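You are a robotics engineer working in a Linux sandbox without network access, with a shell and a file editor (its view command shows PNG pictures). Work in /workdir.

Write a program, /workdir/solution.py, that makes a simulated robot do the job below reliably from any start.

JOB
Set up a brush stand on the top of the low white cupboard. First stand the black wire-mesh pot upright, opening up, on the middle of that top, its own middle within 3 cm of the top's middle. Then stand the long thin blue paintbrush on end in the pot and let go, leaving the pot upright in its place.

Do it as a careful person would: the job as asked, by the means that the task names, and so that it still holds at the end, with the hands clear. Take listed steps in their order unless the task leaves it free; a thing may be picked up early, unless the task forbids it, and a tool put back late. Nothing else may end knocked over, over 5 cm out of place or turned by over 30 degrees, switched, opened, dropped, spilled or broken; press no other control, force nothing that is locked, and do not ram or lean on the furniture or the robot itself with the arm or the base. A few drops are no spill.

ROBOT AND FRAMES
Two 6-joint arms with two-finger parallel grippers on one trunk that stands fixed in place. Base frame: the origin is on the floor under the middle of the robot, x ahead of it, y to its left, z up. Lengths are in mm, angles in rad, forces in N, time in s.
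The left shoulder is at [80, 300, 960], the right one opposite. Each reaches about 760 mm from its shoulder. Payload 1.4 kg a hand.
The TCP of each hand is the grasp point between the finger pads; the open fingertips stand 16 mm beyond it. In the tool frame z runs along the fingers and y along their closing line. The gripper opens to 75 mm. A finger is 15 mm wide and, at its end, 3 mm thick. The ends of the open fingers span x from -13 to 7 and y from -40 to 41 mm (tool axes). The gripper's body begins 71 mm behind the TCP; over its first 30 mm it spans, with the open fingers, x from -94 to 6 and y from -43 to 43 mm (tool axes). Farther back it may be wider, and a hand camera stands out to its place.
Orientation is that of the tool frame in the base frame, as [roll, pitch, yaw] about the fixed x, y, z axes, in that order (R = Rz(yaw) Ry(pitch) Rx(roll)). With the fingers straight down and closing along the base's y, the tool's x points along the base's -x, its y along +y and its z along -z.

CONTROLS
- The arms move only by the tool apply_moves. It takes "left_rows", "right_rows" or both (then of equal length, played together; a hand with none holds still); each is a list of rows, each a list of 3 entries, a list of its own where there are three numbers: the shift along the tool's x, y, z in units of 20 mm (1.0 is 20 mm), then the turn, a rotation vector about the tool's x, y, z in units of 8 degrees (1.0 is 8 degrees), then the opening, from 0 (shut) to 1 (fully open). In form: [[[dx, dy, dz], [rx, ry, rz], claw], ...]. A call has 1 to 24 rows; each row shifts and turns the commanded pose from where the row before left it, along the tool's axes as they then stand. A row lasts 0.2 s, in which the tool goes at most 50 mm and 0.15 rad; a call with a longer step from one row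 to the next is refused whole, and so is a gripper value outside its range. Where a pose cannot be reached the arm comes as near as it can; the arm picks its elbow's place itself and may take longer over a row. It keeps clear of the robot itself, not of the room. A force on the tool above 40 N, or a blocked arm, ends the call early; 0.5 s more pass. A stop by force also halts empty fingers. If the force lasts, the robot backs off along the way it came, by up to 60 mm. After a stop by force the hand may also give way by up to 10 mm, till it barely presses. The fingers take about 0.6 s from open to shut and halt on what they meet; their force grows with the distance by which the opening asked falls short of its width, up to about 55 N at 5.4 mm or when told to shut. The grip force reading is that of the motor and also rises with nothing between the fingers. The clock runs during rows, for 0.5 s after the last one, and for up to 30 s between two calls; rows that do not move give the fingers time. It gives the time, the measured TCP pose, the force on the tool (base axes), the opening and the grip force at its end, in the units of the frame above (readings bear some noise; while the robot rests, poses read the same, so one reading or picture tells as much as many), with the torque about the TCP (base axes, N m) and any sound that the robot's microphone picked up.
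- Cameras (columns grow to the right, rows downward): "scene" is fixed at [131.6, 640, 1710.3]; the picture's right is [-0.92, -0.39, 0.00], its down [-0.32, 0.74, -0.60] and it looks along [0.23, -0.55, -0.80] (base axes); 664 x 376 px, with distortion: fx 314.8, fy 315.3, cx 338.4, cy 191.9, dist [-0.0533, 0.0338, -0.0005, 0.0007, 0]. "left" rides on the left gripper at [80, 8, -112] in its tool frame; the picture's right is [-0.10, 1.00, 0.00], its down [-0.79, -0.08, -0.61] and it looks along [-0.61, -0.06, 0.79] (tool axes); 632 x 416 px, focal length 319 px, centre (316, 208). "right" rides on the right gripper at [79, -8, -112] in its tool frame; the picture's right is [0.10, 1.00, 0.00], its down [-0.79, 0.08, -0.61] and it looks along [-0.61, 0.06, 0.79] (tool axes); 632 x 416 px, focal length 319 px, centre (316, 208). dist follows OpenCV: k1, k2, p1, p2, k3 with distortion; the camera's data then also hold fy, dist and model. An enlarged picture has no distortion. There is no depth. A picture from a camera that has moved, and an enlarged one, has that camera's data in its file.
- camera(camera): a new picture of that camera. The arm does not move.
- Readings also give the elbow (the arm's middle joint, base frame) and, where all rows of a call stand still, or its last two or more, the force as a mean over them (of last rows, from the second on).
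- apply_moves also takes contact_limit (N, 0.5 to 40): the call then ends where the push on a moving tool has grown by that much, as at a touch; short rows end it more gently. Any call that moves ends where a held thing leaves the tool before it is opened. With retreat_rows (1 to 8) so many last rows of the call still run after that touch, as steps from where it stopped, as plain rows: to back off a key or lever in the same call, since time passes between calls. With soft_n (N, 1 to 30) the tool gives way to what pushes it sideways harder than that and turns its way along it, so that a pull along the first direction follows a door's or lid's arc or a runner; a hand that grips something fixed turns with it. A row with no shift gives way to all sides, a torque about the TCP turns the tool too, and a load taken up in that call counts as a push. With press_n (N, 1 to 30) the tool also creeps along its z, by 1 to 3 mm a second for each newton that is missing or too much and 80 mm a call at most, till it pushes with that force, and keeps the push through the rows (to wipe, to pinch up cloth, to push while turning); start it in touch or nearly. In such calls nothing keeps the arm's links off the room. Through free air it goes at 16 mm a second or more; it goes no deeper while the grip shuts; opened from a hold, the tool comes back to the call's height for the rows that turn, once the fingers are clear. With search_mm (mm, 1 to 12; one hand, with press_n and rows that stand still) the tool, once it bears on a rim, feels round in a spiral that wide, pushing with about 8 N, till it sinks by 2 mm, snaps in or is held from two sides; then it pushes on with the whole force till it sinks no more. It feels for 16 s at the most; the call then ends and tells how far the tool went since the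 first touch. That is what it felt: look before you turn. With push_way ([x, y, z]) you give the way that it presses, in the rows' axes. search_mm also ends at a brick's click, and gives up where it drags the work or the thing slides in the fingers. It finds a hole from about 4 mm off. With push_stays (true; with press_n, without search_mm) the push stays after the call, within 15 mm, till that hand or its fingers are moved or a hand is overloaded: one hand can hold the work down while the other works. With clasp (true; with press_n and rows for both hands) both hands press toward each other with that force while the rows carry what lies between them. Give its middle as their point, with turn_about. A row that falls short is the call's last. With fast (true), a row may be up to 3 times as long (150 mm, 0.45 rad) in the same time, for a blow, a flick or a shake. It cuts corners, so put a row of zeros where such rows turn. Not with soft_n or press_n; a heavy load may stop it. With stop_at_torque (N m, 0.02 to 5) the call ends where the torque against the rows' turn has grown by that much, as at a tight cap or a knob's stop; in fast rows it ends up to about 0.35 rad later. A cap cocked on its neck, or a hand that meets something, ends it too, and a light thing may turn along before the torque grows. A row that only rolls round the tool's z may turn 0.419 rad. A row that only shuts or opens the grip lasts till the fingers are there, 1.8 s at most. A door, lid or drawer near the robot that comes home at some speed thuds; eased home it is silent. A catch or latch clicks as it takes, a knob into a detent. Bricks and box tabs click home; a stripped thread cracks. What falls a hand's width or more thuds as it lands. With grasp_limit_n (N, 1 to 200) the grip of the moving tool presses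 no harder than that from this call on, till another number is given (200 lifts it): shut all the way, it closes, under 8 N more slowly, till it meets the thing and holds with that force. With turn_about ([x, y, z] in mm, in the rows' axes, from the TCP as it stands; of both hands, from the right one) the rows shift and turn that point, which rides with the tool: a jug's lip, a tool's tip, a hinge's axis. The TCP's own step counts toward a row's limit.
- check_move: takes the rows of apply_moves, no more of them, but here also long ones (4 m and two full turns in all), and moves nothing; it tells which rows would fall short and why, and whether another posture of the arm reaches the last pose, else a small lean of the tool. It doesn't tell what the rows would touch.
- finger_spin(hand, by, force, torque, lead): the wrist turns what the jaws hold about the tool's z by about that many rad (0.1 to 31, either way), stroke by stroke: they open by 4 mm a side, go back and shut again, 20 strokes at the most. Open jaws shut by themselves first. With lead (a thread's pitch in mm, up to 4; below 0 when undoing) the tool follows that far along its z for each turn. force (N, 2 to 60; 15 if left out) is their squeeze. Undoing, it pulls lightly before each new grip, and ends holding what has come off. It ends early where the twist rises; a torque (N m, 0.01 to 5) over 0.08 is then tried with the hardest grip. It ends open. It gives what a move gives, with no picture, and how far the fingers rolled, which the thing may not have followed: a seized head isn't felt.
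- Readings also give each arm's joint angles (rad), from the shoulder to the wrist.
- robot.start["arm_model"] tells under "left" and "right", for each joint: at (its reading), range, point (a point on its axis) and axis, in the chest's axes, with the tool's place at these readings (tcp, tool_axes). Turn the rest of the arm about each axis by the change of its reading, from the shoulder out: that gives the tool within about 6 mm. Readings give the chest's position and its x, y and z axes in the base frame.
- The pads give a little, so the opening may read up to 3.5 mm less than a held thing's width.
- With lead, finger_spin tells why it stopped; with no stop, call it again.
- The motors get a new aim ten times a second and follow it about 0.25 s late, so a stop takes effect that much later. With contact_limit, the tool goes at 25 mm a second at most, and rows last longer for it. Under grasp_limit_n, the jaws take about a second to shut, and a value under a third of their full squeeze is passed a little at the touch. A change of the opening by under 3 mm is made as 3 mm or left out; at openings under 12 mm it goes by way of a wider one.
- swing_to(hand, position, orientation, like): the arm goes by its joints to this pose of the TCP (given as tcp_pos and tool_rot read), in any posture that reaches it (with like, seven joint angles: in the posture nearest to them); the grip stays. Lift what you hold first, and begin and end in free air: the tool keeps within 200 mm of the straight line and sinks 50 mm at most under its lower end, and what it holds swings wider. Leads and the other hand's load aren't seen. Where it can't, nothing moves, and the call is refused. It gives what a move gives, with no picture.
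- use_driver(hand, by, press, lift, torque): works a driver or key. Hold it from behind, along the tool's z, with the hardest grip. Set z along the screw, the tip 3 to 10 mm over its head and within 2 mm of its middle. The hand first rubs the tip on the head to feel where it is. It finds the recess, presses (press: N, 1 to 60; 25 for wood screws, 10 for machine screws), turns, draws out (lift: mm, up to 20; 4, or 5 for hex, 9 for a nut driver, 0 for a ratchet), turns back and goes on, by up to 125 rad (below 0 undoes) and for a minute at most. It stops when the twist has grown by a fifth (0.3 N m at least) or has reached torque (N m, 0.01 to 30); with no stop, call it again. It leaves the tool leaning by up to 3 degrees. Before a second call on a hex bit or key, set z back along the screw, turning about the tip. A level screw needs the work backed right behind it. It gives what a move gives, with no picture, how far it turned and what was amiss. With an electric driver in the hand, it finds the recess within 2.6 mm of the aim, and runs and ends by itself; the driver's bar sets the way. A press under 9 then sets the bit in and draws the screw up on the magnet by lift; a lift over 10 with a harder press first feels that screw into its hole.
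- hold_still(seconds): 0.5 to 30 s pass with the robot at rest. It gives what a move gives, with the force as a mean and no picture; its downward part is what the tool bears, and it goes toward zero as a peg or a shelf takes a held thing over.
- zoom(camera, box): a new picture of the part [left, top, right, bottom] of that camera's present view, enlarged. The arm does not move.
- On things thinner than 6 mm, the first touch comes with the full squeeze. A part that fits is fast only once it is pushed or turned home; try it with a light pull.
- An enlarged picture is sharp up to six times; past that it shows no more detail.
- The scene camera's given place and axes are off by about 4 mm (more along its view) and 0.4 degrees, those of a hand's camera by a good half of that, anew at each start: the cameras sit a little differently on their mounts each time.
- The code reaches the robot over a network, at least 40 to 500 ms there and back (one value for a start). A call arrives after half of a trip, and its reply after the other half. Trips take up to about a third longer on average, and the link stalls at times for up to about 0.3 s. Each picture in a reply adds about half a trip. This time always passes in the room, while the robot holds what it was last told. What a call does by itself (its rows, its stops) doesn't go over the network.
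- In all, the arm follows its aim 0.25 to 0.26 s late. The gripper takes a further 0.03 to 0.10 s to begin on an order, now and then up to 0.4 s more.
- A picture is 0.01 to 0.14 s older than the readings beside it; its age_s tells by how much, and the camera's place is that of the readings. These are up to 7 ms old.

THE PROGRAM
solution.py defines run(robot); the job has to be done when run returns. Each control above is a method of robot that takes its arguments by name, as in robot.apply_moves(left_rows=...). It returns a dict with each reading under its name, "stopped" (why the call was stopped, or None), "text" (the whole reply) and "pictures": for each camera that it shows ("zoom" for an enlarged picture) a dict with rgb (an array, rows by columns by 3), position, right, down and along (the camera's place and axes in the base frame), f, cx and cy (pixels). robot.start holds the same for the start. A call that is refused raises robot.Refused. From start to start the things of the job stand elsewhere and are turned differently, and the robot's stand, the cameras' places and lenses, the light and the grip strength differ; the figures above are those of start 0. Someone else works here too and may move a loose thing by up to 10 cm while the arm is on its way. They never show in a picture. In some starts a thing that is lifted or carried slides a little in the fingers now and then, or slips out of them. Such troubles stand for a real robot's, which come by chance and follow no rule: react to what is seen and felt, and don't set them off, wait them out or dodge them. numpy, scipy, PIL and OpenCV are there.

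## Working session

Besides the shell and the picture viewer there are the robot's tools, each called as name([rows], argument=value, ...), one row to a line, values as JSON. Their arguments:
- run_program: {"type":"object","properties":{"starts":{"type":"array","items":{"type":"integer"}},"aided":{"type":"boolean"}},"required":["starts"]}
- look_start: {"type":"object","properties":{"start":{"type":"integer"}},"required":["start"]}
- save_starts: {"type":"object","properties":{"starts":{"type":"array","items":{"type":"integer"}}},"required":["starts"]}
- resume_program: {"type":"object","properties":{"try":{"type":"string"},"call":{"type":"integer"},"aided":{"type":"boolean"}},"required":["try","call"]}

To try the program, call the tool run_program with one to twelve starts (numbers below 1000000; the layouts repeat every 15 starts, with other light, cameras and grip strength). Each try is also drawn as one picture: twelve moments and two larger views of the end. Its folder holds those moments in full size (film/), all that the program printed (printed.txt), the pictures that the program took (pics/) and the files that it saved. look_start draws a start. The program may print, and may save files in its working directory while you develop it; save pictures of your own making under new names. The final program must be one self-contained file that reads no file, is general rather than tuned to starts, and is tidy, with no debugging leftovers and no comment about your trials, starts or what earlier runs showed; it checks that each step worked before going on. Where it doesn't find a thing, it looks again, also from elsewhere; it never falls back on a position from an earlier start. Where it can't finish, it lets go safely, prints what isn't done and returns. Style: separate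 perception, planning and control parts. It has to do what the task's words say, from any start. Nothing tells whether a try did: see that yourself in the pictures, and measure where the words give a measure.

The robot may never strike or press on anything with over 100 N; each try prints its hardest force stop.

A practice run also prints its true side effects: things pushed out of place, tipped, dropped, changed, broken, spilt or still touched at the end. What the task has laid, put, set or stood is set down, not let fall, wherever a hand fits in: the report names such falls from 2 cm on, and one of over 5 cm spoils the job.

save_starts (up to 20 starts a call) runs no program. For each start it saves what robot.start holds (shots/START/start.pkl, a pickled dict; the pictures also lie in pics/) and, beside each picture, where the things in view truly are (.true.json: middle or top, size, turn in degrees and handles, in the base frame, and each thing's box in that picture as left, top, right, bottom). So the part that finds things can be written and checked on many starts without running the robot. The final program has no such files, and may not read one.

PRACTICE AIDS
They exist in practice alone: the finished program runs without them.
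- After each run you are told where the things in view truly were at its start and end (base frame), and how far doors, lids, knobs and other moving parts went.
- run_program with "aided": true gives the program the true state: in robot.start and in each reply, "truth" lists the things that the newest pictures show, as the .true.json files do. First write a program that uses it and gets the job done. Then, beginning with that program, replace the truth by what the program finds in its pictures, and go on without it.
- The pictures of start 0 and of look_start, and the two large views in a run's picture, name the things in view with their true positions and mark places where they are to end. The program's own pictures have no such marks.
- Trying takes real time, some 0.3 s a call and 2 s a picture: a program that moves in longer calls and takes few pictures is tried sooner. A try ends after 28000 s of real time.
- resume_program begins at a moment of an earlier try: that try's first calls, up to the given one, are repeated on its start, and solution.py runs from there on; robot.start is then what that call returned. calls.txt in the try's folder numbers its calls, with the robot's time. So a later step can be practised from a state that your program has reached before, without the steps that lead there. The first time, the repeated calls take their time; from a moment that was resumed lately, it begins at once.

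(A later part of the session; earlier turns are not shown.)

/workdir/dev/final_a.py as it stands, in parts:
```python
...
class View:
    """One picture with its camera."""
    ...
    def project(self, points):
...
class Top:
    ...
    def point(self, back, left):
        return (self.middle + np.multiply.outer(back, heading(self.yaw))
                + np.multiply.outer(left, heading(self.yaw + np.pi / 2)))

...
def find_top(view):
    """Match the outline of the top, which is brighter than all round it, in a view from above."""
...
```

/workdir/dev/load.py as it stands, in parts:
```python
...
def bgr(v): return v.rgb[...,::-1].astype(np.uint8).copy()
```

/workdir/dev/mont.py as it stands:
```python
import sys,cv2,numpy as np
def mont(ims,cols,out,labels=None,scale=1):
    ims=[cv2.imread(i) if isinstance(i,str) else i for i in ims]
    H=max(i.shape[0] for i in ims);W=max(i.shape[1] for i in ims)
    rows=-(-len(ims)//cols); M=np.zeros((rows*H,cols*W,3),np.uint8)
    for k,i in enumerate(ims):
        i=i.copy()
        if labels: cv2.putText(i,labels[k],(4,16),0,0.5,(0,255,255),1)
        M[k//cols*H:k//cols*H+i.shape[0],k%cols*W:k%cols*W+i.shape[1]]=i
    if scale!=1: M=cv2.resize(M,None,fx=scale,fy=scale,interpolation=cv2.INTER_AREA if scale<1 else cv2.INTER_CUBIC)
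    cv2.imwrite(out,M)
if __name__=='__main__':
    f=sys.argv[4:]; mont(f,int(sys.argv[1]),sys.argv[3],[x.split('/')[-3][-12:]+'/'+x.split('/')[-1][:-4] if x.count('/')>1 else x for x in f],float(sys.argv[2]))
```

run_program(starts=[100,101,102,103,104,105,106,107,108,109,110,111])

```text
start 100: the program ran to its end; ended at 120 s after 64 calls; force stops 0; side effects: none; picture: runs/013_start100/film.png
truly, at the start (base frame, mm): pen pot middle [443.0, -181.0, 849.0], turned -98.0 degrees; fine brush middle [354.0, -239.0, 805.0], turned -89.0 degrees; stapler arm middle [630.0, -241.0, 841.0], turned to -0.0 degrees (shut 0.0, open 9.0); stapler middle [630.0, -240.0, 816.0], turned -90.0 degrees; desk lamp middle [540.0, 279.0, 1028.0], turned -140.0 degrees; desk lamp switch middle [551.0, 194.0, 822.0], slid to -0.0 (shut 0.0, open 2.0); desk lamp plug middle [708.0, -170.0, 950.0], turned -90.0 degrees; desk lamp cord middle [680.0, -60.0, 821.0]; left craft cupboard door middle [304.0, 249.0, 441.0], turned to 0.0 degrees (shut 0.0, open 108.0)
truly, at the end (base frame, mm): pen pot middle [510.0, 46.0, 849.0], turned -69.0 degrees; craft cupboard top top [515.0, 50.0, 800.0], turned -90.0 degrees; fine brush middle [530.0, 69.0, 897.0], turned 34.0 degrees; stapler arm middle [630.0, -241.0, 841.0], turned to -0.0 degrees (shut 0.0, open 9.0); stapler middle [630.0, -240.0, 816.0], turned -90.0 degrees; desk lamp plug middle [708.0, -170.0, 950.0], turned -90.0 degrees
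truly, parts that move: stapler arm turns from 0 (shut) to 9 (open) degrees: -0 at the start, -0 to -0 on the way, -0 at the end; desk lamp switch slides from 0 (shut) to 2 (open) mm: -0 at the start, -0 to -0 on the way, -0 at the end; left craft cupboard door turns from 0 (shut) to 108 (open) degrees: 0 at the start, 0 to 0 on the way, 0 at the end; right craft cupboard door turns from 0 (shut) to 108 (open) degrees: 0 at the start, 0 to 0 on the way, 0 at the end
The pot is 243 mm from the middle of the top.
The pot is 6 mm from the middle of the top.
The pot is 6 mm from the middle of the top.
Done: the pot stands on the middle of the top with the brush in it.

start 101: the program ran to its end; ended at 163 s after 95 calls; force stops 0; side effects: none; picture: runs/013_start101/film.png
truly, at the start (base frame, mm): pen pot middle [520.0, 16.0, 849.0], turned 150.0 degrees; craft cupboard top top [465.0, 150.0, 800.0], turned -90.0 degrees; fine brush middle [353.0, -63.0, 805.0], turned -105.0 degrees; desk lamp switch middle [501.0, 294.0, 822.0], slid to -0.0 (shut 0.0, open 2.0); desk lamp middle [490.0, 379.0, 1028.0], turned -140.0 degrees; stapler middle [580.0, -140.0, 816.0], turned -90.0 degrees; stapler arm middle [580.0, -141.0, 841.0], turned to -0.0 degrees (shut 0.0, open 9.0); desk lamp plug middle [658.0, -70.0, 950.0], turned -90.0 degrees; desk lamp cord middle [630.0, 40.0, 821.0]
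truly, at the end (base frame, mm): pen pot middle [471.0, 161.0, 849.0], turned 168.0 degrees; craft cupboard top top [465.0, 150.0, 800.0], turned -90.0 degrees; fine brush middle [489.0, 185.0, 897.0], turned 58.0 degrees; stapler arm middle [580.0, -141.0, 841.0], turned to -0.0 degrees (shut 0.0, open 9.0); stapler middle [580.0, -140.0, 816.0], turned -90.0 degrees; desk lamp plug middle [658.0, -70.0, 950.0], turned -90.0 degrees; desk lamp middle [490.0, 379.0, 1028.0], turned -140.0 degrees
truly, parts that move: desk lamp switch slides from 0 (shut) to 2 (open) mm: -0 at the start, -0 to -0 on the way, -0 at the end; stapler arm turns from 0 (shut) to 9 (open) degrees: -0 at the start, -0 to -0 on the way, -0 at the end; right craft cupboard door turns from 0 (shut) to 108 (open) degrees: 0 at the start, 0 to 0 on the way, 0 at the end
The pot is 145 mm from the middle of the top.
The pot is 8 mm from the middle of the top.
The pot is 14 mm from the middle of the top.
Done: the pot stands on the middle of the top with the brush in it.

start 102: the program ran to its end; ended at 131 s after 71 calls; force stops 0; side effects: none; picture: runs/013_start102/film.png
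truly, at the start (base frame, mm): pen pot middle [467.0, 30.0, 849.0], turned -3.0 degrees; fine brush middle [365.0, -146.0, 805.0], turned 110.0 degrees; desk lamp switch middle [551.0, 294.0, 822.0], slid to -0.0 (shut 0.0, open 2.0); desk lamp middle [540.0, 379.0, 1028.0], turned -140.0 degrees; stapler middle [630.0, -140.0, 816.0], turned -90.0 degrees; stapler arm middle [630.0, -141.0, 841.0], turned to -0.0 degrees (shut 0.0, open 9.0); desk lamp plug middle [708.0, -70.0, 950.0], turned -90.0 degrees; desk lamp cord middle [680.0, 40.0, 821.0]
truly, at the end (base frame, mm): pen pot middle [519.0, 146.0, 849.0], turned 0.0 degrees; craft cupboard top top [515.0, 150.0, 800.0], turned -90.0 degrees; fine brush middle [536.0, 171.0, 897.0], turned 50.0 degrees; stapler arm middle [630.0, -141.0, 841.0], turned to -0.0 degrees (shut 0.0, open 9.0); stapler middle [630.0, -140.0, 816.0], turned -90.0 degrees
truly, parts that move: desk lamp switch slides from 0 (shut) to 2 (open) mm: -0 at the start, -0 to -0 on the way, -0 at the end; stapler arm turns from 0 (shut) to 9 (open) degrees: -0 at the start, -0 to -0 on the way, -0 at the end; right craft cupboard door turns from 0 (shut) to 108 (open) degrees: 0 at the start, 0 to 0 on the way, 0 at the end
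The pot is 127 mm from the middle of the top.
Setback: the pot is no longer where it was.
The pot is 143 mm from the middle of the top.
The pot is 4 mm from the middle of the top.
The pot is 4 mm from the middle of the top.
Done: the pot stands on the middle of the top with the brush in it.

start 103: the program ran to its end; ended at 118 s after 69 calls; force stops 0; side effects: none; picture: runs/013_start103/film.png
truly, at the start (base frame, mm): pen pot middle [591.0, -85.0, 849.0], turned -173.0 degrees; fine brush middle [369.0, -167.0, 805.0], turned -87.0 degrees; stapler arm middle [630.0, -241.0, 841.0], turned to -0.0 degrees (shut 0.0, open 9.0); stapler middle [630.0, -240.0, 816.0], turned -90.0 degrees; desk lamp middle [540.0, 279.0, 1028.0], turned -140.0 degrees; desk lamp switch middle [551.0, 194.0, 822.0], slid to -0.0 (shut 0.0, open 2.0); desk lamp plug middle [708.0, -170.0, 950.0], turned -90.0 degrees; desk lamp cord middle [680.0, -60.0, 821.0]; left craft cupboard door middle [304.0, 249.0, 441.0], turned to 0.0 degrees (shut 0.0, open 108.0)
truly, at the end (base frame, mm): pen pot middle [528.0, 53.0, 849.0], turned -171.0 degrees; craft cupboard top top [515.0, 50.0, 800.0], turned -90.0 degrees; fine brush middle [550.0, 73.0, 897.0], turned 44.0 degrees; stapler arm middle [630.0, -241.0, 841.0], turned to -0.0 degrees (shut 0.0, open 9.0); stapler middle [630.0, -240.0, 816.0], turned -90.0 degrees; desk lamp plug middle [708.0, -170.0, 950.0], turned -90.0 degrees
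truly, parts that move: stapler arm turns from 0 (shut) to 9 (open) degrees: -0 at the start, -0 to -0 on the way, -0 at the end; desk lamp switch slides from 0 (shut) to 2 (open) mm: -0 at the start, -0 to -0 on the way, -0 at the end; left craft cupboard door turns from 0 (shut) to 108 (open) degrees: 0 at the start, 0 to 0 on the way, 0 at the end; right craft cupboard door turns from 0 (shut) to 108 (open) degrees: 0 at the start, 0 to 0 on the way, 0 at the end
The pot is 155 mm from the middle of the top.
Setback: the pot is no longer where it was.
The pot is 73 mm from the middle of the top.
The pot is 12 mm from the middle of the top.
The pot is 12 mm from the middle of the top.
Done: the pot stands on the middle of the top with the brush in it.

start 104: the program ran to its end; ended at 171 s after 103 calls; force stops 0; side effects: none; picture: runs/013_start104/film.png
truly, at the start (base frame, mm): pen pot middle [465.0, -137.0, 849.0], turned 17.0 degrees; craft cupboard top top [465.0, 150.0, 800.0], turned -90.0 degrees; fine brush middle [366.0, -22.0, 805.0], turned -87.0 degrees; desk lamp switch middle [501.0, 294.0, 822.0], slid to -0.0 (shut 0.0, open 2.0); desk lamp middle [490.0, 379.0, 1028.0], turned -140.0 degrees; stapler middle [580.0, -140.0, 816.0], turned -90.0 degrees; stapler arm middle [580.0, -141.0, 841.0], turned to -0.0 degrees (shut 0.0, open 9.0); desk lamp plug middle [658.0, -70.0, 950.0], turned -90.0 degrees; desk lamp cord middle [630.0, 40.0, 821.0]
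truly, at the end (base frame, mm): pen pot middle [464.0, 147.0, 849.0], turned 4.0 degrees; craft cupboard top top [465.0, 150.0, 800.0], turned -90.0 degrees; fine brush middle [477.0, 175.0, 898.0], turned 50.0 degrees; stapler arm middle [580.0, -141.0, 841.0], turned to -0.0 degrees (shut 0.0, open 9.0); stapler middle [580.0, -140.0, 816.0], turned -90.0 degrees; desk lamp plug middle [658.0, -70.0, 950.0], turned -90.0 degrees; desk lamp middle [490.0, 379.0, 1028.0], turned -140.0 degrees
truly, parts that move: desk lamp switch slides from 0 (shut) to 2 (open) mm: -0 at the start, -0 to -0 on the way, -0 at the end; stapler arm turns from 0 (shut) to 9 (open) degrees: -0 at the start, -0 to -0 on the way, -0 at the end; right craft cupboard door turns from 0 (shut) to 108 (open) degrees: 0 at the start, 0 to 0 on the way, 0 at the end
The pot is 285 mm from the middle of the top.
Setback: the right arm was stopped: stopped in row 7 (right hand): the held thing left the tool; the commanded pose is now the measured one.
The pot is 179 mm from the middle of the top.
The pot is 1 mm from the middle of the top.
The pot is 1 mm from the middle of the top.
Done: the pot stands on the middle of the top with the brush in it.

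start 105: the program ran to its end; ended at 141 s after 74 calls; force stops 0; side effects: none; picture: runs/013_start105/film.png
truly, at the start (base frame, mm): pen pot middle [548.0, -107.0, 849.0], turned -81.0 degrees; craft cupboard top top [515.0, 100.0, 800.0], turned -90.0 degrees; fine brush middle [488.0, -37.0, 805.0], turned 1.0 degrees; desk lamp middle [540.0, 329.0, 1028.0], turned -140.0 degrees; desk lamp switch middle [551.0, 244.0, 822.0], slid to -0.0 (shut 0.0, open 2.0); stapler arm middle [630.0, -191.0, 841.0], turned to -0.0 degrees (shut 0.0, open 9.0); stapler middle [630.0, -190.0, 816.0], turned -90.0 degrees; desk lamp plug middle [708.0, -120.0, 950.0], turned -90.0 degrees; desk lamp cord middle [680.0, -10.0, 821.0]
truly, at the end (base frame, mm): pen pot middle [523.0, 100.0, 849.0], turned -68.0 degrees; craft cupboard top top [515.0, 100.0, 800.0], turned -90.0 degrees; fine brush middle [541.0, 124.0, 897.0], turned 50.0 degrees; stapler arm middle [630.0, -191.0, 841.0], turned to -0.0 degrees (shut 0.0, open 9.0); stapler middle [630.0, -190.0, 816.0], turned -90.0 degrees; desk lamp plug middle [708.0, -120.0, 950.0], turned -90.0 degrees
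truly, parts that move: desk lamp switch slides from 0 (shut) to 2 (open) mm: -0 at the start, -0 to -0 on the way, -0 at the end; stapler arm turns from 0 (shut) to 9 (open) degrees: -0 at the start, -0 to -0 on the way, -0 at the end; right craft cupboard door turns from 0 (shut) to 108 (open) degrees: 0 at the start, 0 to 0 on the way, 0 at the end
The pot is 208 mm from the middle of the top.
The pot is 6 mm from the middle of the top.
The pot is 6 mm from the middle of the top.
Done: the pot stands on the middle of the top with the brush in it.

start 106: the program ran to its end; ended at 118 s after 68 calls; force stops 0; side effects: none; picture: runs/013_start106/film.png
truly, at the start (base frame, mm): pen pot middle [570.0, 14.0, 849.0], turned 106.0 degrees; craft cupboard top top [565.0, 100.0, 800.0], turned -90.0 degrees; fine brush middle [429.0, -48.0, 805.0], turned -58.0 degrees; desk lamp switch middle [601.0, 244.0, 822.0], slid to -0.0 (shut 0.0, open 2.0); desk lamp middle [590.0, 329.0, 1028.0], turned -140.0 degrees; stapler arm middle [680.0, -191.0, 841.0], turned to -0.0 degrees (shut 0.0, open 9.0); stapler middle [680.0, -190.0, 816.0], turned -90.0 degrees; desk lamp plug middle [758.0, -120.0, 950.0], turned -90.0 degrees; desk lamp cord middle [730.0, -10.0, 821.0]; left craft cupboard door middle [354.0, 299.0, 441.0], turned to 0.0 degrees (shut 0.0, open 108.0)
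truly, at the end (base frame, mm): pen pot middle [568.0, 104.0, 849.0], turned 118.0 degrees; craft cupboard top top [565.0, 100.0, 800.0], turned -90.0 degrees; fine brush middle [592.0, 122.0, 897.0], turned 35.0 degrees; stapler arm middle [680.0, -191.0, 841.0], turned to -0.0 degrees (shut 0.0, open 9.0); stapler middle [680.0, -190.0, 816.0], turned -90.0 degrees
truly, parts that move: desk lamp switch slides from 0 (shut) to 2 (open) mm: -0 at the start, -0 to -0 on the way, -0 at the end; stapler arm turns from 0 (shut) to 9 (open) degrees: -0 at the start, -0 to -0 on the way, -0 at the end; left craft cupboard door turns from 0 (shut) to 108 (open) degrees: 0 at the start, 0 to 0 on the way, 0 at the end; right craft cupboard door turns from 0 (shut) to 108 (open) degrees: 0 at the start, 0 to 0 on the way, 0 at the end
The pot is 88 mm from the middle of the top.
The pot is 2 mm from the middle of the top.
The pot is 4 mm from the middle of the top.
Done: the pot stands on the middle of the top with the brush in it.

start 107: the program ran to its end; ended at 187 s after 111 calls; force stops 0; side effects: none; picture: runs/013_start107/film.png
truly, at the start (base frame, mm): pen pot middle [504.0, -170.0, 849.0], turned 142.0 degrees; fine brush middle [486.0, -30.0, 805.0], turned 179.0 degrees; desk lamp switch middle [601.0, 244.0, 822.0], slid to -0.0 (shut 0.0, open 2.0); desk lamp middle [590.0, 329.0, 1028.0], turned -140.0 degrees; stapler arm middle [680.0, -191.0, 841.0], turned to -0.0 degrees (shut 0.0, open 9.0); stapler middle [680.0, -190.0, 816.0], turned -90.0 degrees; desk lamp plug middle [758.0, -120.0, 950.0], turned -90.0 degrees; desk lamp cord middle [730.0, -10.0, 821.0]; left craft cupboard door middle [354.0, 299.0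, 441.0], turned to 0.0 degrees (shut 0.0, open 108.0)
truly, at the end (base frame, mm): pen pot middle [555.0, 99.0, 849.0], turned 164.0 degrees; craft cupboard top top [565.0, 100.0, 800.0], turned -90.0 degrees; fine brush middle [576.0, 120.0, 897.0], turned 40.0 degrees; stapler arm middle [680.0, -191.0, 841.0], turned to -0.0 degrees (shut 0.0, open 9.0); stapler middle [680.0, -190.0, 816.0], turned -90.0 degrees
truly, parts that move: desk lamp switch slides from 0 (shut) to 2 (open) mm: -0 at the start, -0 to -0 on the way, -0 at the end; stapler arm turns from 0 (shut) to 9 (open) degrees: -0 at the start, -0 to -0 on the way, -0 at the end; left craft cupboard door turns from 0 (shut) to 108 (open) degrees: 0 at the start, 0 to 0 on the way, 0 at the end; right craft cupboard door turns from 0 (shut) to 108 (open) degrees: 0 at the start, 0 to 0 on the way, 0 at the end
The pot is 275 mm from the middle of the top.
The pot is 10 mm from the middle of the top.
The pot is 9 mm from the middle of the top.
Done: the pot stands on the middle of the top with the brush in it.

start 108: the program ran to its end; ended at 184 s after 113 calls; force stops 0; side effects: none; picture: runs/013_start108/film.png
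truly, at the start (base frame, mm): pen pot middle [460.0, -141.0, 849.0], turned 171.0 degrees; craft cupboard top top [515.0, 100.0, 800.0], turned -90.0 degrees; fine brush middle [388.0, -13.0, 805.0], turned 154.0 degrees; desk lamp middle [540.0, 329.0, 1028.0], turned -140.0 degrees; desk lamp switch middle [551.0, 244.0, 822.0], slid to -0.0 (shut 0.0, open 2.0); stapler arm middle [630.0, -191.0, 841.0], turned to -0.0 degrees (shut 0.0, open 9.0); stapler middle [630.0, -190.0, 816.0], turned -90.0 degrees; desk lamp plug middle [708.0, -120.0, 950.0], turned -90.0 degrees; desk lamp cord middle [680.0, -10.0, 821.0]
truly, at the end (base frame, mm): pen pot middle [525.0, 105.0, 849.0], turned 121.0 degrees; craft cupboard top top [515.0, 100.0, 800.0], turned -90.0 degrees; fine brush middle [550.0, 121.0, 897.0], turned 45.0 degrees; stapler arm middle [630.0, -191.0, 841.0], turned to -0.0 degrees (shut 0.0, open 9.0); stapler middle [630.0, -190.0, 816.0], turned -90.0 degrees; desk lamp plug middle [708.0, -120.0, 950.0], turned -90.0 degrees
truly, parts that move: desk lamp switch slides from 0 (shut) to 2 (open) mm: -0 at the start, -0 to -0 on the way, -0 at the end; stapler arm turns from 0 (shut) to 9 (open) degrees: -0 at the start, -0 to -0 on the way, -0 at the end; right craft cupboard door turns from 0 (shut) to 108 (open) degrees: 0 at the start, 0 to 0 on the way, 0 at the end
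The pot is 245 mm from the middle of the top.
Setback: the pot is no longer where it was.
The pot is 318 mm from the middle of the top.
Setback: the right arm was stopped: stopped in row 16 (right hand): the held thing left the tool; the commanded pose is now the measured one.
The pot is 71 mm from the middle of the top.
Setback: the right arm was stopped: stopped in row 4 (right hand): the held thing left the tool; the commanded pose is now the measured one.
The pot is 47 mm from the middle of the top.
The pot is 12 mm from the middle of the top.
The pot is 12 mm from the middle of the top.
Done: the pot stands on the middle of the top with the brush in it.

start 109: the program ran to its end; ended at 144 s after 91 calls; force stops 0; side effects: none; picture: runs/013_start109/film.png
truly, at the start (base frame, mm): pen pot middle [548.0, -108.0, 849.0], turned 4.0 degrees; craft cupboard top top [515.0, 100.0, 800.0], turned -90.0 degrees; fine brush middle [418.0, -211.0, 805.0], turned 177.0 degrees; desk lamp middle [540.0, 329.0, 1028.0], turned -140.0 degrees; desk lamp switch middle [551.0, 244.0, 822.0], slid to -0.0 (shut 0.0, open 2.0); stapler arm middle [630.0, -191.0, 841.0], turned to -0.0 degrees (shut 0.0, open 9.0); stapler middle [630.0, -190.0, 816.0], turned -90.0 degrees; desk lamp plug middle [708.0, -120.0, 950.0], turned -90.0 degrees; desk lamp cord middle [680.0, -10.0, 821.0]
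truly, at the end (base frame, mm): pen pot middle [526.0, 96.0, 849.0], turned 9.0 degrees; craft cupboard top top [515.0, 100.0, 800.0], turned -90.0 degrees; fine brush middle [549.0, 114.0, 896.0], turned 41.0 degrees; stapler arm middle [630.0, -191.0, 841.0], turned to -0.0 degrees (shut 0.0, open 9.0); stapler middle [630.0, -190.0, 816.0], turned -90.0 degrees; desk lamp plug middle [708.0, -120.0, 950.0], turned -90.0 degrees
truly, parts that move: desk lamp switch slides from 0 (shut) to 2 (open) mm: -0 at the start, -0 to -0 on the way, -0 at the end; stapler arm turns from 0 (shut) to 9 (open) degrees: -0 at the start, -0 to -0 on the way, -0 at the end; right craft cupboard door turns from 0 (shut) to 108 (open) degrees: 0 at the start, 0 to 0 on the way, 0 at the end
The pot is 208 mm from the middle of the top.
The pot is 10 mm from the middle of the top.
The pot is 10 mm from the middle of the top.
Done: the pot stands on the middle of the top with the brush in it.

start 110: the program ran to its end; ended at 173 s after 95 calls; force stops 0; side effects: none; picture: runs/013_start110/film.png
truly, at the start (base frame, mm): pen pot middle [521.0, -201.0, 849.0], turned -15.0 degrees; craft cupboard top top [515.0, 100.0, 800.0], turned -90.0 degrees; fine brush middle [399.0, -186.0, 805.0], turned 72.0 degrees; desk lamp switch middle [551.0, 244.0, 822.0], slid to -0.0 (shut 0.0, open 2.0); desk lamp middle [540.0, 329.0, 1028.0], turned -140.0 degrees; stapler arm middle [630.0, -191.0, 841.0], turned to -0.0 degrees (shut 0.0, open 9.0); stapler middle [630.0, -190.0, 816.0], turned -90.0 degrees; desk lamp plug middle [708.0, -120.0, 950.0], turned -90.0 degrees; desk lamp cord middle [680.0, -10.0, 821.0]
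truly, at the end (base frame, mm): pen pot middle [520.0, -4.0, 849.0], turned 1.0 degrees; craft cupboard top top [515.0, 100.0, 800.0], turned -90.0 degrees; fine brush middle [543.0, 14.0, 897.0], turned 34.0 degrees; stapler arm middle [630.0, -191.0, 841.0], turned to -0.0 degrees (shut 0.0, open 9.0); stapler middle [630.0, -190.0, 816.0], turned -90.0 degrees; desk lamp plug middle [708.0, -120.0, 950.0], turned -90.0 degrees
truly, parts that move: desk lamp switch slides from 0 (shut) to 2 (open) mm: -0 at the start, -0 to -0 on the way, -0 at the end; stapler arm turns from 0 (shut) to 9 (open) degrees: -0 at the start, -0 to -0 on the way, -0 at the end; right craft cupboard door turns from 0 (shut) to 108 (open) degrees: 0 at the start, 0 to 0 on the way, 0 at the end
The pot is 199 mm from the middle of the top.
Setback: the pot is no longer where it was.
The pot is 147 mm from the middle of the top.
The pot is 26 mm from the middle of the top.
The pot is 8 mm from the middle of the top.
The pot is 10 mm from the middle of the top.
Done: the pot stands on the middle of the top with the brush in it.

start 111: the program ran to its end; ended at 112 s after 66 calls; force stops 0; side effects: none; picture: runs/013_start111/film.png
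truly, at the start (base frame, mm): pen pot middle [459.0, -239.0, 849.0], turned 40.0 degrees; craft cupboard top top [465.0, 100.0, 800.0], turned -90.0 degrees; fine brush middle [289.0, -124.0, 805.0], turned -77.0 degrees; desk lamp middle [490.0, 329.0, 1028.0], turned -140.0 degrees; desk lamp switch middle [501.0, 244.0, 822.0], slid to -0.0 (shut 0.0, open 2.0); stapler arm middle [580.0, -191.0, 841.0], turned to -0.0 degrees (shut 0.0, open 9.0); stapler middle [580.0, -190.0, 816.0], turned -90.0 degrees; desk lamp plug middle [658.0, -120.0, 950.0], turned -90.0 degrees; desk lamp cord middle [630.0, -10.0, 821.0]
truly, at the end (base frame, mm): pen pot middle [474.0, 101.0, 849.0], turned 70.0 degrees; craft cupboard top top [465.0, 100.0, 800.0], turned -90.0 degrees; fine brush middle [488.0, 127.0, 897.0], turned 53.0 degrees; stapler arm middle [580.0, -191.0, 841.0], turned to -0.0 degrees (shut 0.0, open 9.0); stapler middle [580.0, -190.0, 816.0], turned -90.0 degrees; desk lamp plug middle [658.0, -120.0, 950.0], turned -90.0 degrees
truly, parts that move: desk lamp switch slides from 0 (shut) to 2 (open) mm: -0 at the start, -0 to -0 on the way, -0 at the end; stapler arm turns from 0 (shut) to 9 (open) degrees: -0 at the start, -0 to -0 on the way, -0 at the end; right craft cupboard door turns from 0 (shut) to 108 (open) degrees: 0 at the start, 0 to 0 on the way, 0 at the end
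The pot is 340 mm from the middle of the top.
The pot is 12 mm from the middle of the top.
The pot is 12 mm from the middle of the top.
Done: the pot stands on the middle of the top with the brush in it.
```

```bash
cd /workdir; ls runs/013_start110 runs/013_start110/pics; cat dev/load.py; cat dev/t_scene.py | head -40
```

```text
runs/013_start110:
calls.txt
film
film.png
pics
printed.txt
solution.py

runs/013_start110/pics:
000_left.json
000_left.png
000_right.json
000_right.png
000_scene.json
000_scene.png
008_scene.json
008_scene.png
011_right.json
011_right.png
012_zoom.json
012_zoom.png
013_zoom.json
013_zoom.png
016_right.json
016_right.png
020_right.json
020_right.png
023_right.json
023_right.png
024_zoom.json
024_zoom.png
025_zoom.json
025_zoom.png
029_right.json
029_right.png
047_right.json
047_right.png
048_zoom.json
048_zoom.png
049_zoom.json
049_zoom.png
052_right.json
052_right.png
073_right.json
073_right.png
074_zoom.json
074_zoom.png
077_zoom.json
077_zoom.png
081_right.json
081_right.png
084_right.json
084_right.png
102_left.json
102_left.png
109_left.json
109_left.png
114_right.json
114_right.png
115_left.json
115_left.png
119_zoom.json
119_zoom.png
import glob,pickle,json,sys,time
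sys.path.insert(0,'/workdir/dev')
from mont import mont
for _f in sorted(glob.glob('/workdir/src/*.py')): exec(compile(open(_f).read(),_f,'exec'))
np.set_printoptions(precision=1,suppress=True,linewidth=200,sign=' ')
def truth(s):
    seen={}
    for c in ['scene','left','right']:
        for t in json.load(open(f'/workdir/shots/{s}/pics/000_{c}.true.json'))['things']: seen.setdefault(t['name'],t)
    return seen
def goal(T):
    st=T['stapler']['centre']; return np.array([round((st[0]-115)/5)*5,round((st[1]+290)/5)*5,800.])
def pose(r,h): return np.array(r[h+'_tcp_pos']),Rotation.from_euler('xyz',r[h+'_tool_rot']).as_matrix()
def drawpot(im,v,p):
    for q in v.project(pot_outline(p.foot[None],p.axis,v.position,40)[0][0]): cv2.circle(im,(int(q[0]*16),int(q[1]*16)),12,(0,255,0),-1,cv2.LINE_AA,4)
def bgr(v): return v.rgb[...,::-1].astype(np.uint8).copy()
exec(open('/workdir/dev/load.py').read())
import re,io,contextlib,subprocess
from multiprocessing import Pool
def loadv(f):
    d=json.load(open(f+'.json')); d['rgb']=cv2.imread(f+'.png')[...,::-1]; return View(d)
TR={'010_start16':(4,-1),'010_start18':(0,-6),'010_start19':(5,-1),'010_start20':(-1,2),'010_start22':(6,5),'010_start24':(-7,-4),'010_start25':(12,-2),'010_start26':(0,9),'010_start27':(1,-3),'010_start28':(2,-3),'010_start29':(10,-1),'010_start21':(11,10),'011_start8':(-4,5),'011_start26':(1,11)}
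def one(r):
    R='/workdir/runs/'+r
    t=time.time(); top=find_top(loadv(sorted(glob.glob(R+'/pics/*_scene.png'))[1][:-4])); t=time.time()-t
    old=re.search(r'top (\[.*?\])',open(R+'/detail.txt').read()).group(1)
    v=loadv(sorted(glob.glob(R+'/pics/*_zoom.png'))[-1][:-4])
    with contextlib.redirect_stdout(io.StringIO()) as s: p=find_pot_in_scene(v,places_round(top.middle,70.,[0.],4.),0.0)
    return f'{r} {t:.1f}s top {top.middle} old {old} err {(p-top.middle)[:2]-TR[r]} {s.getvalue().strip()}'
with Pool(2) as p:
    for o in p.map(one,TR): print(o)
```

View /workdir/runs/013_start110/film.png

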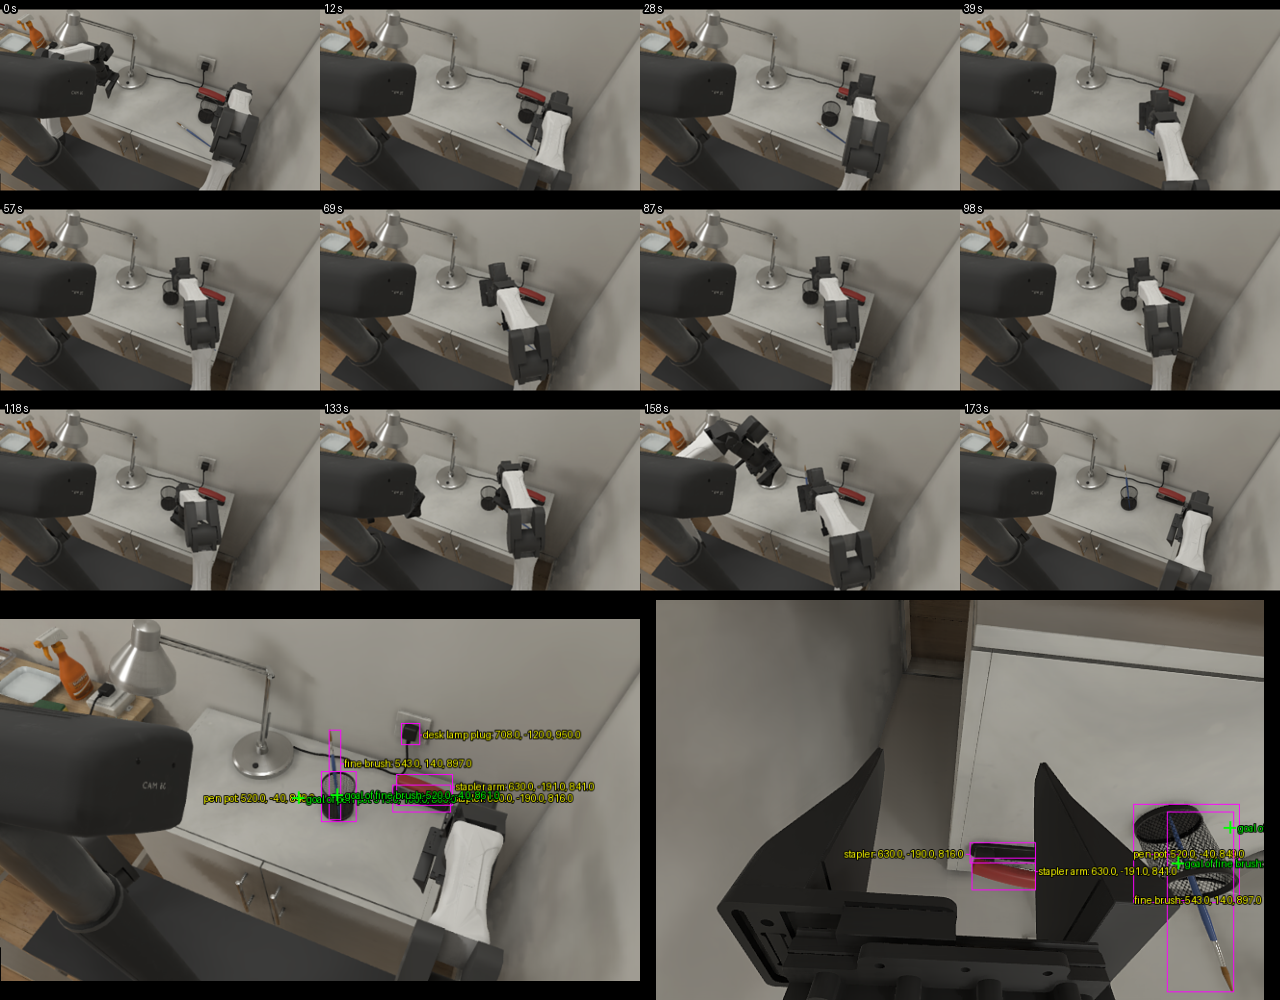

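```bash
cd /workdir; cat > dev/t_top.py <<'E'
exec(open('/workdir/dev/load.py').read())
def loadv(f):
    d=json.load(open(f+'.json')); d['rgb']=cv2.imread(f+'.png')[...,::-1]; return View(d)
def drawtop(im,v,top,col,k=1):
    c=top.point(np.array([-220,200,200,-220.]),np.array([-400,-400,400,400.]))
    pts=np.concatenate([np.linspace(c[i],c[(i+1)%4],20) for i in range(4)])
    cv2.polylines(im,[(v.project(pts)*k*16).astype(np.int32)],True,col,1,cv2.LINE_AA,4)
if __name__=='__main__':
    ims=[]
    for f in sys.argv[1:]:
        v=loadv(f); top=find_top(v); print(f,v.position,top)
        im=cv2.resize(bgr(v),None,fx=2,fy=2,interpolation=cv2.INTER_CUBIC)
        if top: drawtop(im,v,top,(0,0,255),2)
        ims.append(im)
    cv2.imwrite('/workdir/pics/top_dbg.png',np.vstack(ims))
E
python dev/t_top.py runs/013_start110/pics/000_scene runs/013_start110/pics/008_scene
```

```text
runs/013_start110/pics/000_scene [-110.7 -237.4 1748.7] Top(middle=array([ 516.2,   21.5,  800. ]), yaw=np.float64(-0.008726646259971648))
runs/013_start110/pics/008_scene [-110.7 -237.4 1748.7] Top(middle=array([ 516.,    2.,  800.]), yaw=np.float64(0.0))
```

View /workdir/pics/top_dbg.png

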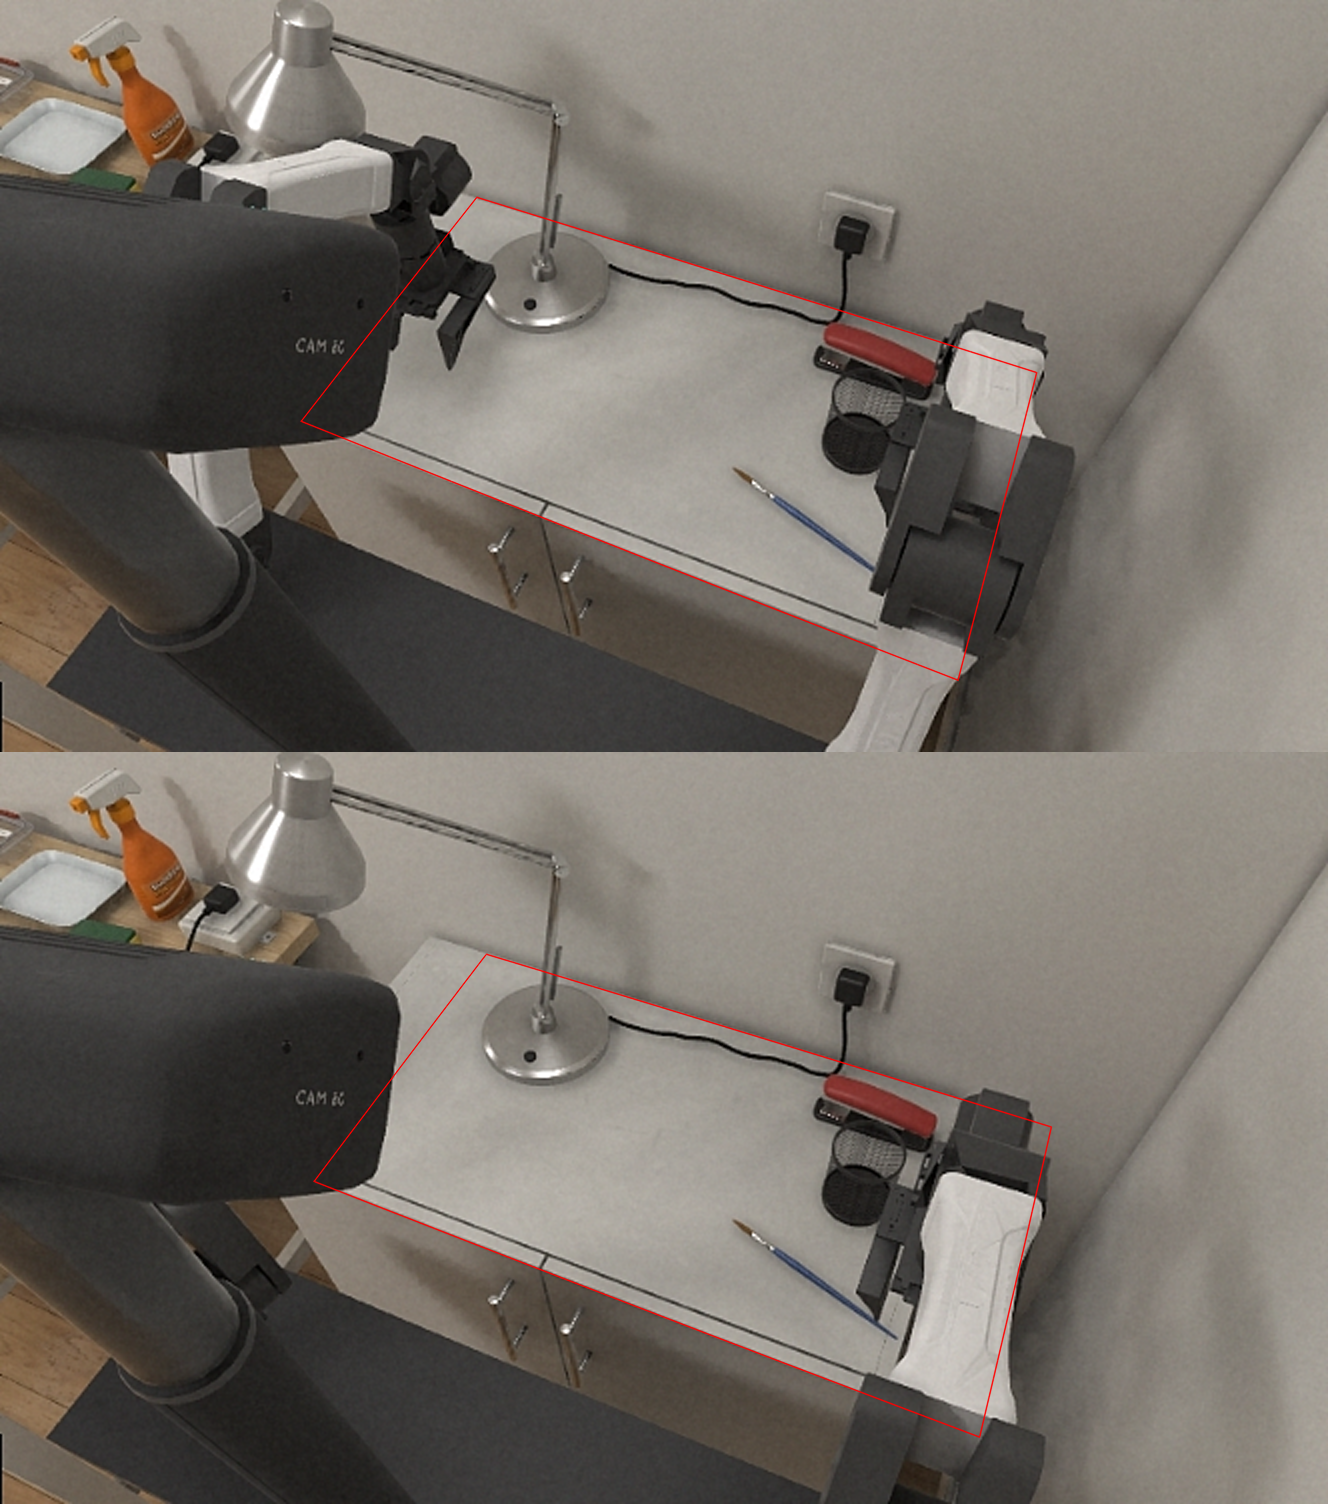

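save_starts(starts=[200,201,202,203,204,205,206,207,208,209,210,211,212,213,214,215,216,217,218,219])

```text
shots/200: start.pkl, pics/000_scene.true.json, pics/000_right.true.json, pics/000_left.true.json
shots/201: start.pkl, pics/000_scene.true.json, pics/000_right.true.json, pics/000_left.true.json
shots/202: start.pkl, pics/000_scene.true.json, pics/000_right.true.json, pics/000_left.true.json
shots/203: start.pkl, pics/000_scene.true.json, pics/000_right.true.json, pics/000_left.true.json
shots/204: start.pkl, pics/000_scene.true.json, pics/000_right.true.json, pics/000_left.true.json
shots/205: start.pkl, pics/000_scene.true.json, pics/000_right.true.json, pics/000_left.true.json
shots/206: start.pkl, pics/000_scene.true.json, pics/000_right.true.json, pics/000_left.true.json
shots/207: start.pkl, pics/000_scene.true.json, pics/000_right.true.json, pics/000_left.true.json
shots/208: start.pkl, pics/000_scene.true.json, pics/000_right.true.json, pics/000_left.true.json
shots/209: start.pkl, pics/000_scene.true.json, pics/000_right.true.json, pics/000_left.true.json
shots/210: start.pkl, pics/000_scene.true.json, pics/000_right.true.json, pics/000_left.true.json
shots/211: start.pkl, pics/000_scene.true.json, pics/000_right.true.json, pics/000_left.true.json
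shots/212: start.pkl, pics/000_scene.true.json, pics/000_right.true.json, pics/000_left.true.json
shots/213: start.pkl, pics/000_scene.true.json, pics/000_right.true.json, pics/000_left.true.json
shots/214: start.pkl, pics/000_scene.true.json, pics/000_right.true.json, pics/000_left.true.json
shots/215: start.pkl, pics/000_scene.true.json, pics/000_right.true.json, pics/000_left.true.json
shots/216: start.pkl, pics/000_scene.true.json, pics/000_right.true.json, pics/000_left.true.json
shots/217: start.pkl, pics/000_scene.true.json, pics/000_right.true.json, pics/000_left.true.json
shots/218: start.pkl, pics/000_scene.true.json, pics/000_right.true.json, pics/000_left.true.json
shots/219: start.pkl, pics/000_scene.true.json, pics/000_right.true.json, pics/000_left.true.json
```

save_starts(starts=[220,221,222,223,224,225,226,227,228,229,230,231,232,233,234,235,236,237,238,239])

```text
shots/220: start.pkl, pics/000_scene.true.json, pics/000_right.true.json, pics/000_left.true.json
shots/221: start.pkl, pics/000_scene.true.json, pics/000_right.true.json, pics/000_left.true.json
shots/222: start.pkl, pics/000_scene.true.json, pics/000_right.true.json, pics/000_left.true.json
shots/223: start.pkl, pics/000_scene.true.json, pics/000_right.true.json, pics/000_left.true.json
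shots/224: start.pkl, pics/000_scene.true.json, pics/000_right.true.json, pics/000_left.true.json
shots/225: start.pkl, pics/000_scene.true.json, pics/000_right.true.json, pics/000_left.true.json
shots/226: start.pkl, pics/000_scene.true.json, pics/000_right.true.json, pics/000_left.true.json
shots/227: start.pkl, pics/000_scene.true.json, pics/000_right.true.json, pics/000_left.true.json
shots/228: start.pkl, pics/000_scene.true.json, pics/000_right.true.json, pics/000_left.true.json
shots/229: start.pkl, pics/000_scene.true.json, pics/000_right.true.json, pics/000_left.true.json
shots/230: start.pkl, pics/000_scene.true.json, pics/000_right.true.json, pics/000_left.true.json
shots/231: start.pkl, pics/000_scene.true.json, pics/000_right.true.json, pics/000_left.true.json
shots/232: start.pkl, pics/000_scene.true.json, pics/000_right.true.json, pics/000_left.true.json
shots/233: start.pkl, pics/000_scene.true.json, pics/000_right.true.json, pics/000_left.true.json
shots/234: start.pkl, pics/000_scene.true.json, pics/000_right.true.json, pics/000_left.true.json
shots/235: start.pkl, pics/000_scene.true.json, pics/000_right.true.json, pics/000_left.true.json
shots/236: start.pkl, pics/000_scene.true.json, pics/000_right.true.json, pics/000_left.true.json
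shots/237: start.pkl, pics/000_scene.true.json, pics/000_right.true.json, pics/000_left.true.json
shots/238: start.pkl, pics/000_scene.true.json, pics/000_right.true.json, pics/000_left.true.json
shots/239: start.pkl, pics/000_scene.true.json, pics/000_right.true.json, pics/000_left.true.json
```

```bash
cd /workdir; python - <<'E'
import glob,json,re,numpy as np
rows={}
for f in glob.glob('runs/*/pics/000_scene.json')+glob.glob('shots/*/pics/000_scene.json'):
    s=int(re.search(r'(?:start|shots/)(\d+)',f).group(1)); d=json.load(open(f)); rows[s]=(np.round(d['position']),round(d['f']),np.round(d['along'],2))
for s in sorted(rows,key=lambda s:(rows[s][0][1])): print(s,s%15,*rows[s])
E
```

```text
202 7 [  22. -362. 1766.] 477 [ 0.41  0.4  -0.82]
30 0 [ -17. -335. 1701.] 477 [ 0.46  0.44 -0.77]
207 12 [ -11. -317. 1768.] 477 [ 0.33  0.41 -0.85]
222 12 [  33. -307. 1796.] 477 [ 0.36  0.32 -0.88]
215 5 [ -91. -238. 1763.] 477 [ 0.52  0.22 -0.83]
110 5 [-111. -237. 1749.] 477 [ 0.54  0.23 -0.81]
239 14 [ 141. -117. 1904.] 477 [ 0.23  0.09 -0.97]
26 11 [ 103.  -79. 2276.] 477 [ 0.18  0.05 -0.98]
13 13 [  53.   32. 1931.] 477 [ 0.37 -0.03 -0.93]
219 9 [ 244.   46. 1978.] 477 [ 0.12  0.01 -0.99]
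3 3 [ 272.  152. 1984.] 384 [ 0.12 -0.12 -0.99]
206 11 [ 174.  155. 1949.] 477 [ 0.22 -0.05 -0.97]
218 8 [ 327.  158. 1950.] 452 [ 0.15 -0.08 -0.99]
14 14 [ 237.  162. 2309.] 477 [ 0.12 -0.05 -0.99]
209 14 [ 311.  186. 1963.] 371 [ 0.1  -0.09 -0.99]
108 3 [ 361.  188. 1990.] 315 [-0.02 -0.17 -0.99]
213 3 [ 176.  335. 1936.] 361 [ 0.14 -0.26 -0.96]
211 1 [ 522.  369. 1956.] 401 [-0.03 -0.24 -0.97]
237 12 [ 122.  374. 1906.] 380 [ 0.14 -0.25 -0.96]
106 1 [  64.  526. 1797.] 381 [ 0.29 -0.43 -0.86]
210 0 [ 129.  530. 1787.] 322 [ 0.24 -0.45 -0.86]
227 2 [ 113.  536. 1793.] 327 [ 0.25 -0.47 -0.85]
2 2 [ 233.  551. 2225.] 450 [ 0.1  -0.34 -0.93]
10 10 [ 139.  558. 1811.] 334 [ 0.15 -0.5  -0.85]
16 1 [   4.  581. 1726.] 376 [ 0.37 -0.49 -0.79]
212 2 [ 242.  612. 1798.] 316 [ 0.13 -0.51 -0.85]
223 13 [ 582.  614. 1806.] 420 [-0.14 -0.5  -0.86]
28 13 [ 335.  639. 1801.] 367 [ 0.02 -0.52 -0.85]
0 0 [ 132.  640. 1710.] 315 [ 0.23 -0.55 -0.8 ]
235 10 [ 450.  647. 1795.] 348 [-0.04 -0.55 -0.83]
25 10 [ 175.  649. 1757.] 332 [ 0.12 -0.58 -0.81]
105 0 [ 152.  649. 1717.] 316 [ 0.21 -0.55 -0.81]
225 0 [ -32.  654. 2073.] 458 [ 0.31 -0.42 -0.85]
205 10 [ 157.  655. 1746.] 332 [ 0.14 -0.59 -0.8 ]
49 4 [ 412.  664. 1806.] 348 [-0.01 -0.52 -0.85]
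43 13 [ 423.  664. 1785.] 380 [-0.03 -0.54 -0.84]
5 5 [ 479.  676. 1794.] 328 [-0.05 -0.56 -0.83]
11 11 [ 509.  676. 1786.] 387 [-0.09 -0.49 -0.87]
32 2 [ 487.  682. 1790.] 330 [-0.03 -0.55 -0.83]
104 14 [ 528.  693. 1765.] 347 [-0.17 -0.54 -0.82]
47 2 [ 589.  696. 1773.] 340 [-0.09 -0.58 -0.81]
12 12 [ 422.  699. 1796.] 367 [-0.03 -0.49 -0.87]
41 11 [ 510.  708. 1760.] 382 [-0.09 -0.52 -0.85]
6 6 [ 484.  713. 1777.] 334 [-0.11 -0.59 -0.8 ]
229 4 [ 366.  714. 1767.] 342 [ 0.02 -0.57 -0.82]
1 1 [ 376.  720. 1765.] 380 [ 0.03 -0.55 -0.84]
22 7 [ 472.  725. 1756.] 335 [-0.05 -0.6  -0.8 ]
234 9 [ 471.  733. 1770.] 385 [-0.04 -0.56 -0.83]
8 8 [ 638.  740. 1724.] 348 [-0.18 -0.58 -0.79]
103 13 [ 156.  746. 1663.] 345 [ 0.16 -0.66 -0.73]
102 12 [ 328.  748. 1753.] 361 [ 0.02 -0.55 -0.84]
24 9 [ 385.  771. 1732.] 372 [ 0.02 -0.6  -0.8 ]
226 1 [ 438.  776. 1720.] 381 [-0.  -0.6 -0.8]
214 4 [ 582.  781. 1692.] 372 [-0.16 -0.64 -0.75]
236 11 [-117.  789. 1486.] 338 [ 0.41 -0.69 -0.6 ]
19 4 [ 505.  791. 1691.] 351 [-0.06 -0.65 -0.76]
42 12 [ 580.  800. 1683.] 390 [-0.21 -0.6  -0.77]
221 11 [ 421.  801. 1686.] 355 [-0.05 -0.62 -0.79]
232 7 [ 480.  808. 1677.] 337 [-0.05 -0.68 -0.73]
18 3 [ 218.  826. 1643.] 334 [ 0.11 -0.7  -0.71]
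111 6 [ 496.  829. 1664.] 339 [-0.12 -0.7  -0.7 ]
220 10 [ -14.  843. 1998.] 465 [ 0.22 -0.59 -0.78]
36 6 [ 170.  849. 1625.] 323 [ 0.1  -0.73 -0.68]
38 8 [ 601.  856. 1606.] 328 [-0.1  -0.71 -0.7 ]
201 6 [ 114.  864. 2088.] 424 [ 0.11 -0.56 -0.82]
9 9 [ 263.  899. 2067.] 477 [ 0.08 -0.54 -0.84]
4 4 [ 440.  908. 2059.] 477 [-0.01 -0.57 -0.82]
230 5 [ 550.  910. 2054.] 464 [-0.11 -0.58 -0.8 ]
29 14 [ 202.  924. 2026.] 424 [ 0.08 -0.58 -0.81]
21 6 [ 139.  935. 2036.] 431 [ 0.1  -0.61 -0.78]
200 5 [  98.  957. 1963.] 435 [ 0.17 -0.64 -0.75]
231 6 [-151.  964. 1900.] 446 [ 0.29 -0.66 -0.69]
100 10 [  57.  976. 1905.] 465 [ 0.18 -0.68 -0.71]
27 12 [ 555. 1007. 1985.] 477 [-0.13 -0.6  -0.79]
208 13 [ 494. 1049. 1898.] 477 [-0.06 -0.7  -0.72]
20 5 [ 598. 1052. 1916.] 472 [-0.14 -0.69 -0.71]
44 14 [-272. 1084. 2256.] 477 [ 0.32 -0.56 -0.76]
224 14 [-234. 1095. 2270.] 477 [ 0.3  -0.57 -0.77]
228 3 [ 164. 1103. 1851.] 466 [ 0.13 -0.73 -0.68]
107 2 [ 594. 1106. 1862.] 477 [-0.12 -0.72 -0.68]
233 8 [ 342. 1107. 1853.] 441 [ 0.07 -0.71 -0.7 ]
7 7 [-366. 1127. 2136.] 477 [ 0.41 -0.61 -0.68]
109 4 [  -0. 1160. 2299.] 477 [ 0.18 -0.6  -0.78]
37 7 [-317. 1166. 2137.] 477 [ 0.37 -0.63 -0.68]
238 13 [  44. 1170. 2287.] 477 [ 0.15 -0.62 -0.77]
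216 6 [-283. 1225. 2170.] 477 [ 0.3  -0.66 -0.69]
101 11 [ 355. 1257. 2293.] 477 [ 0.   -0.61 -0.79]
204 9 [ 460. 1301. 2272.] 477 [-0.01 -0.64 -0.76]
217 7 [ 411. 1336. 2214.] 477 [ 0.   -0.69 -0.72]
34 4 [ 564. 1421. 2114.] 477 [-0.09 -0.74 -0.67]
203 8 [ 627. 1508. 1994.] 477 [-0.09 -0.78 -0.61]
```

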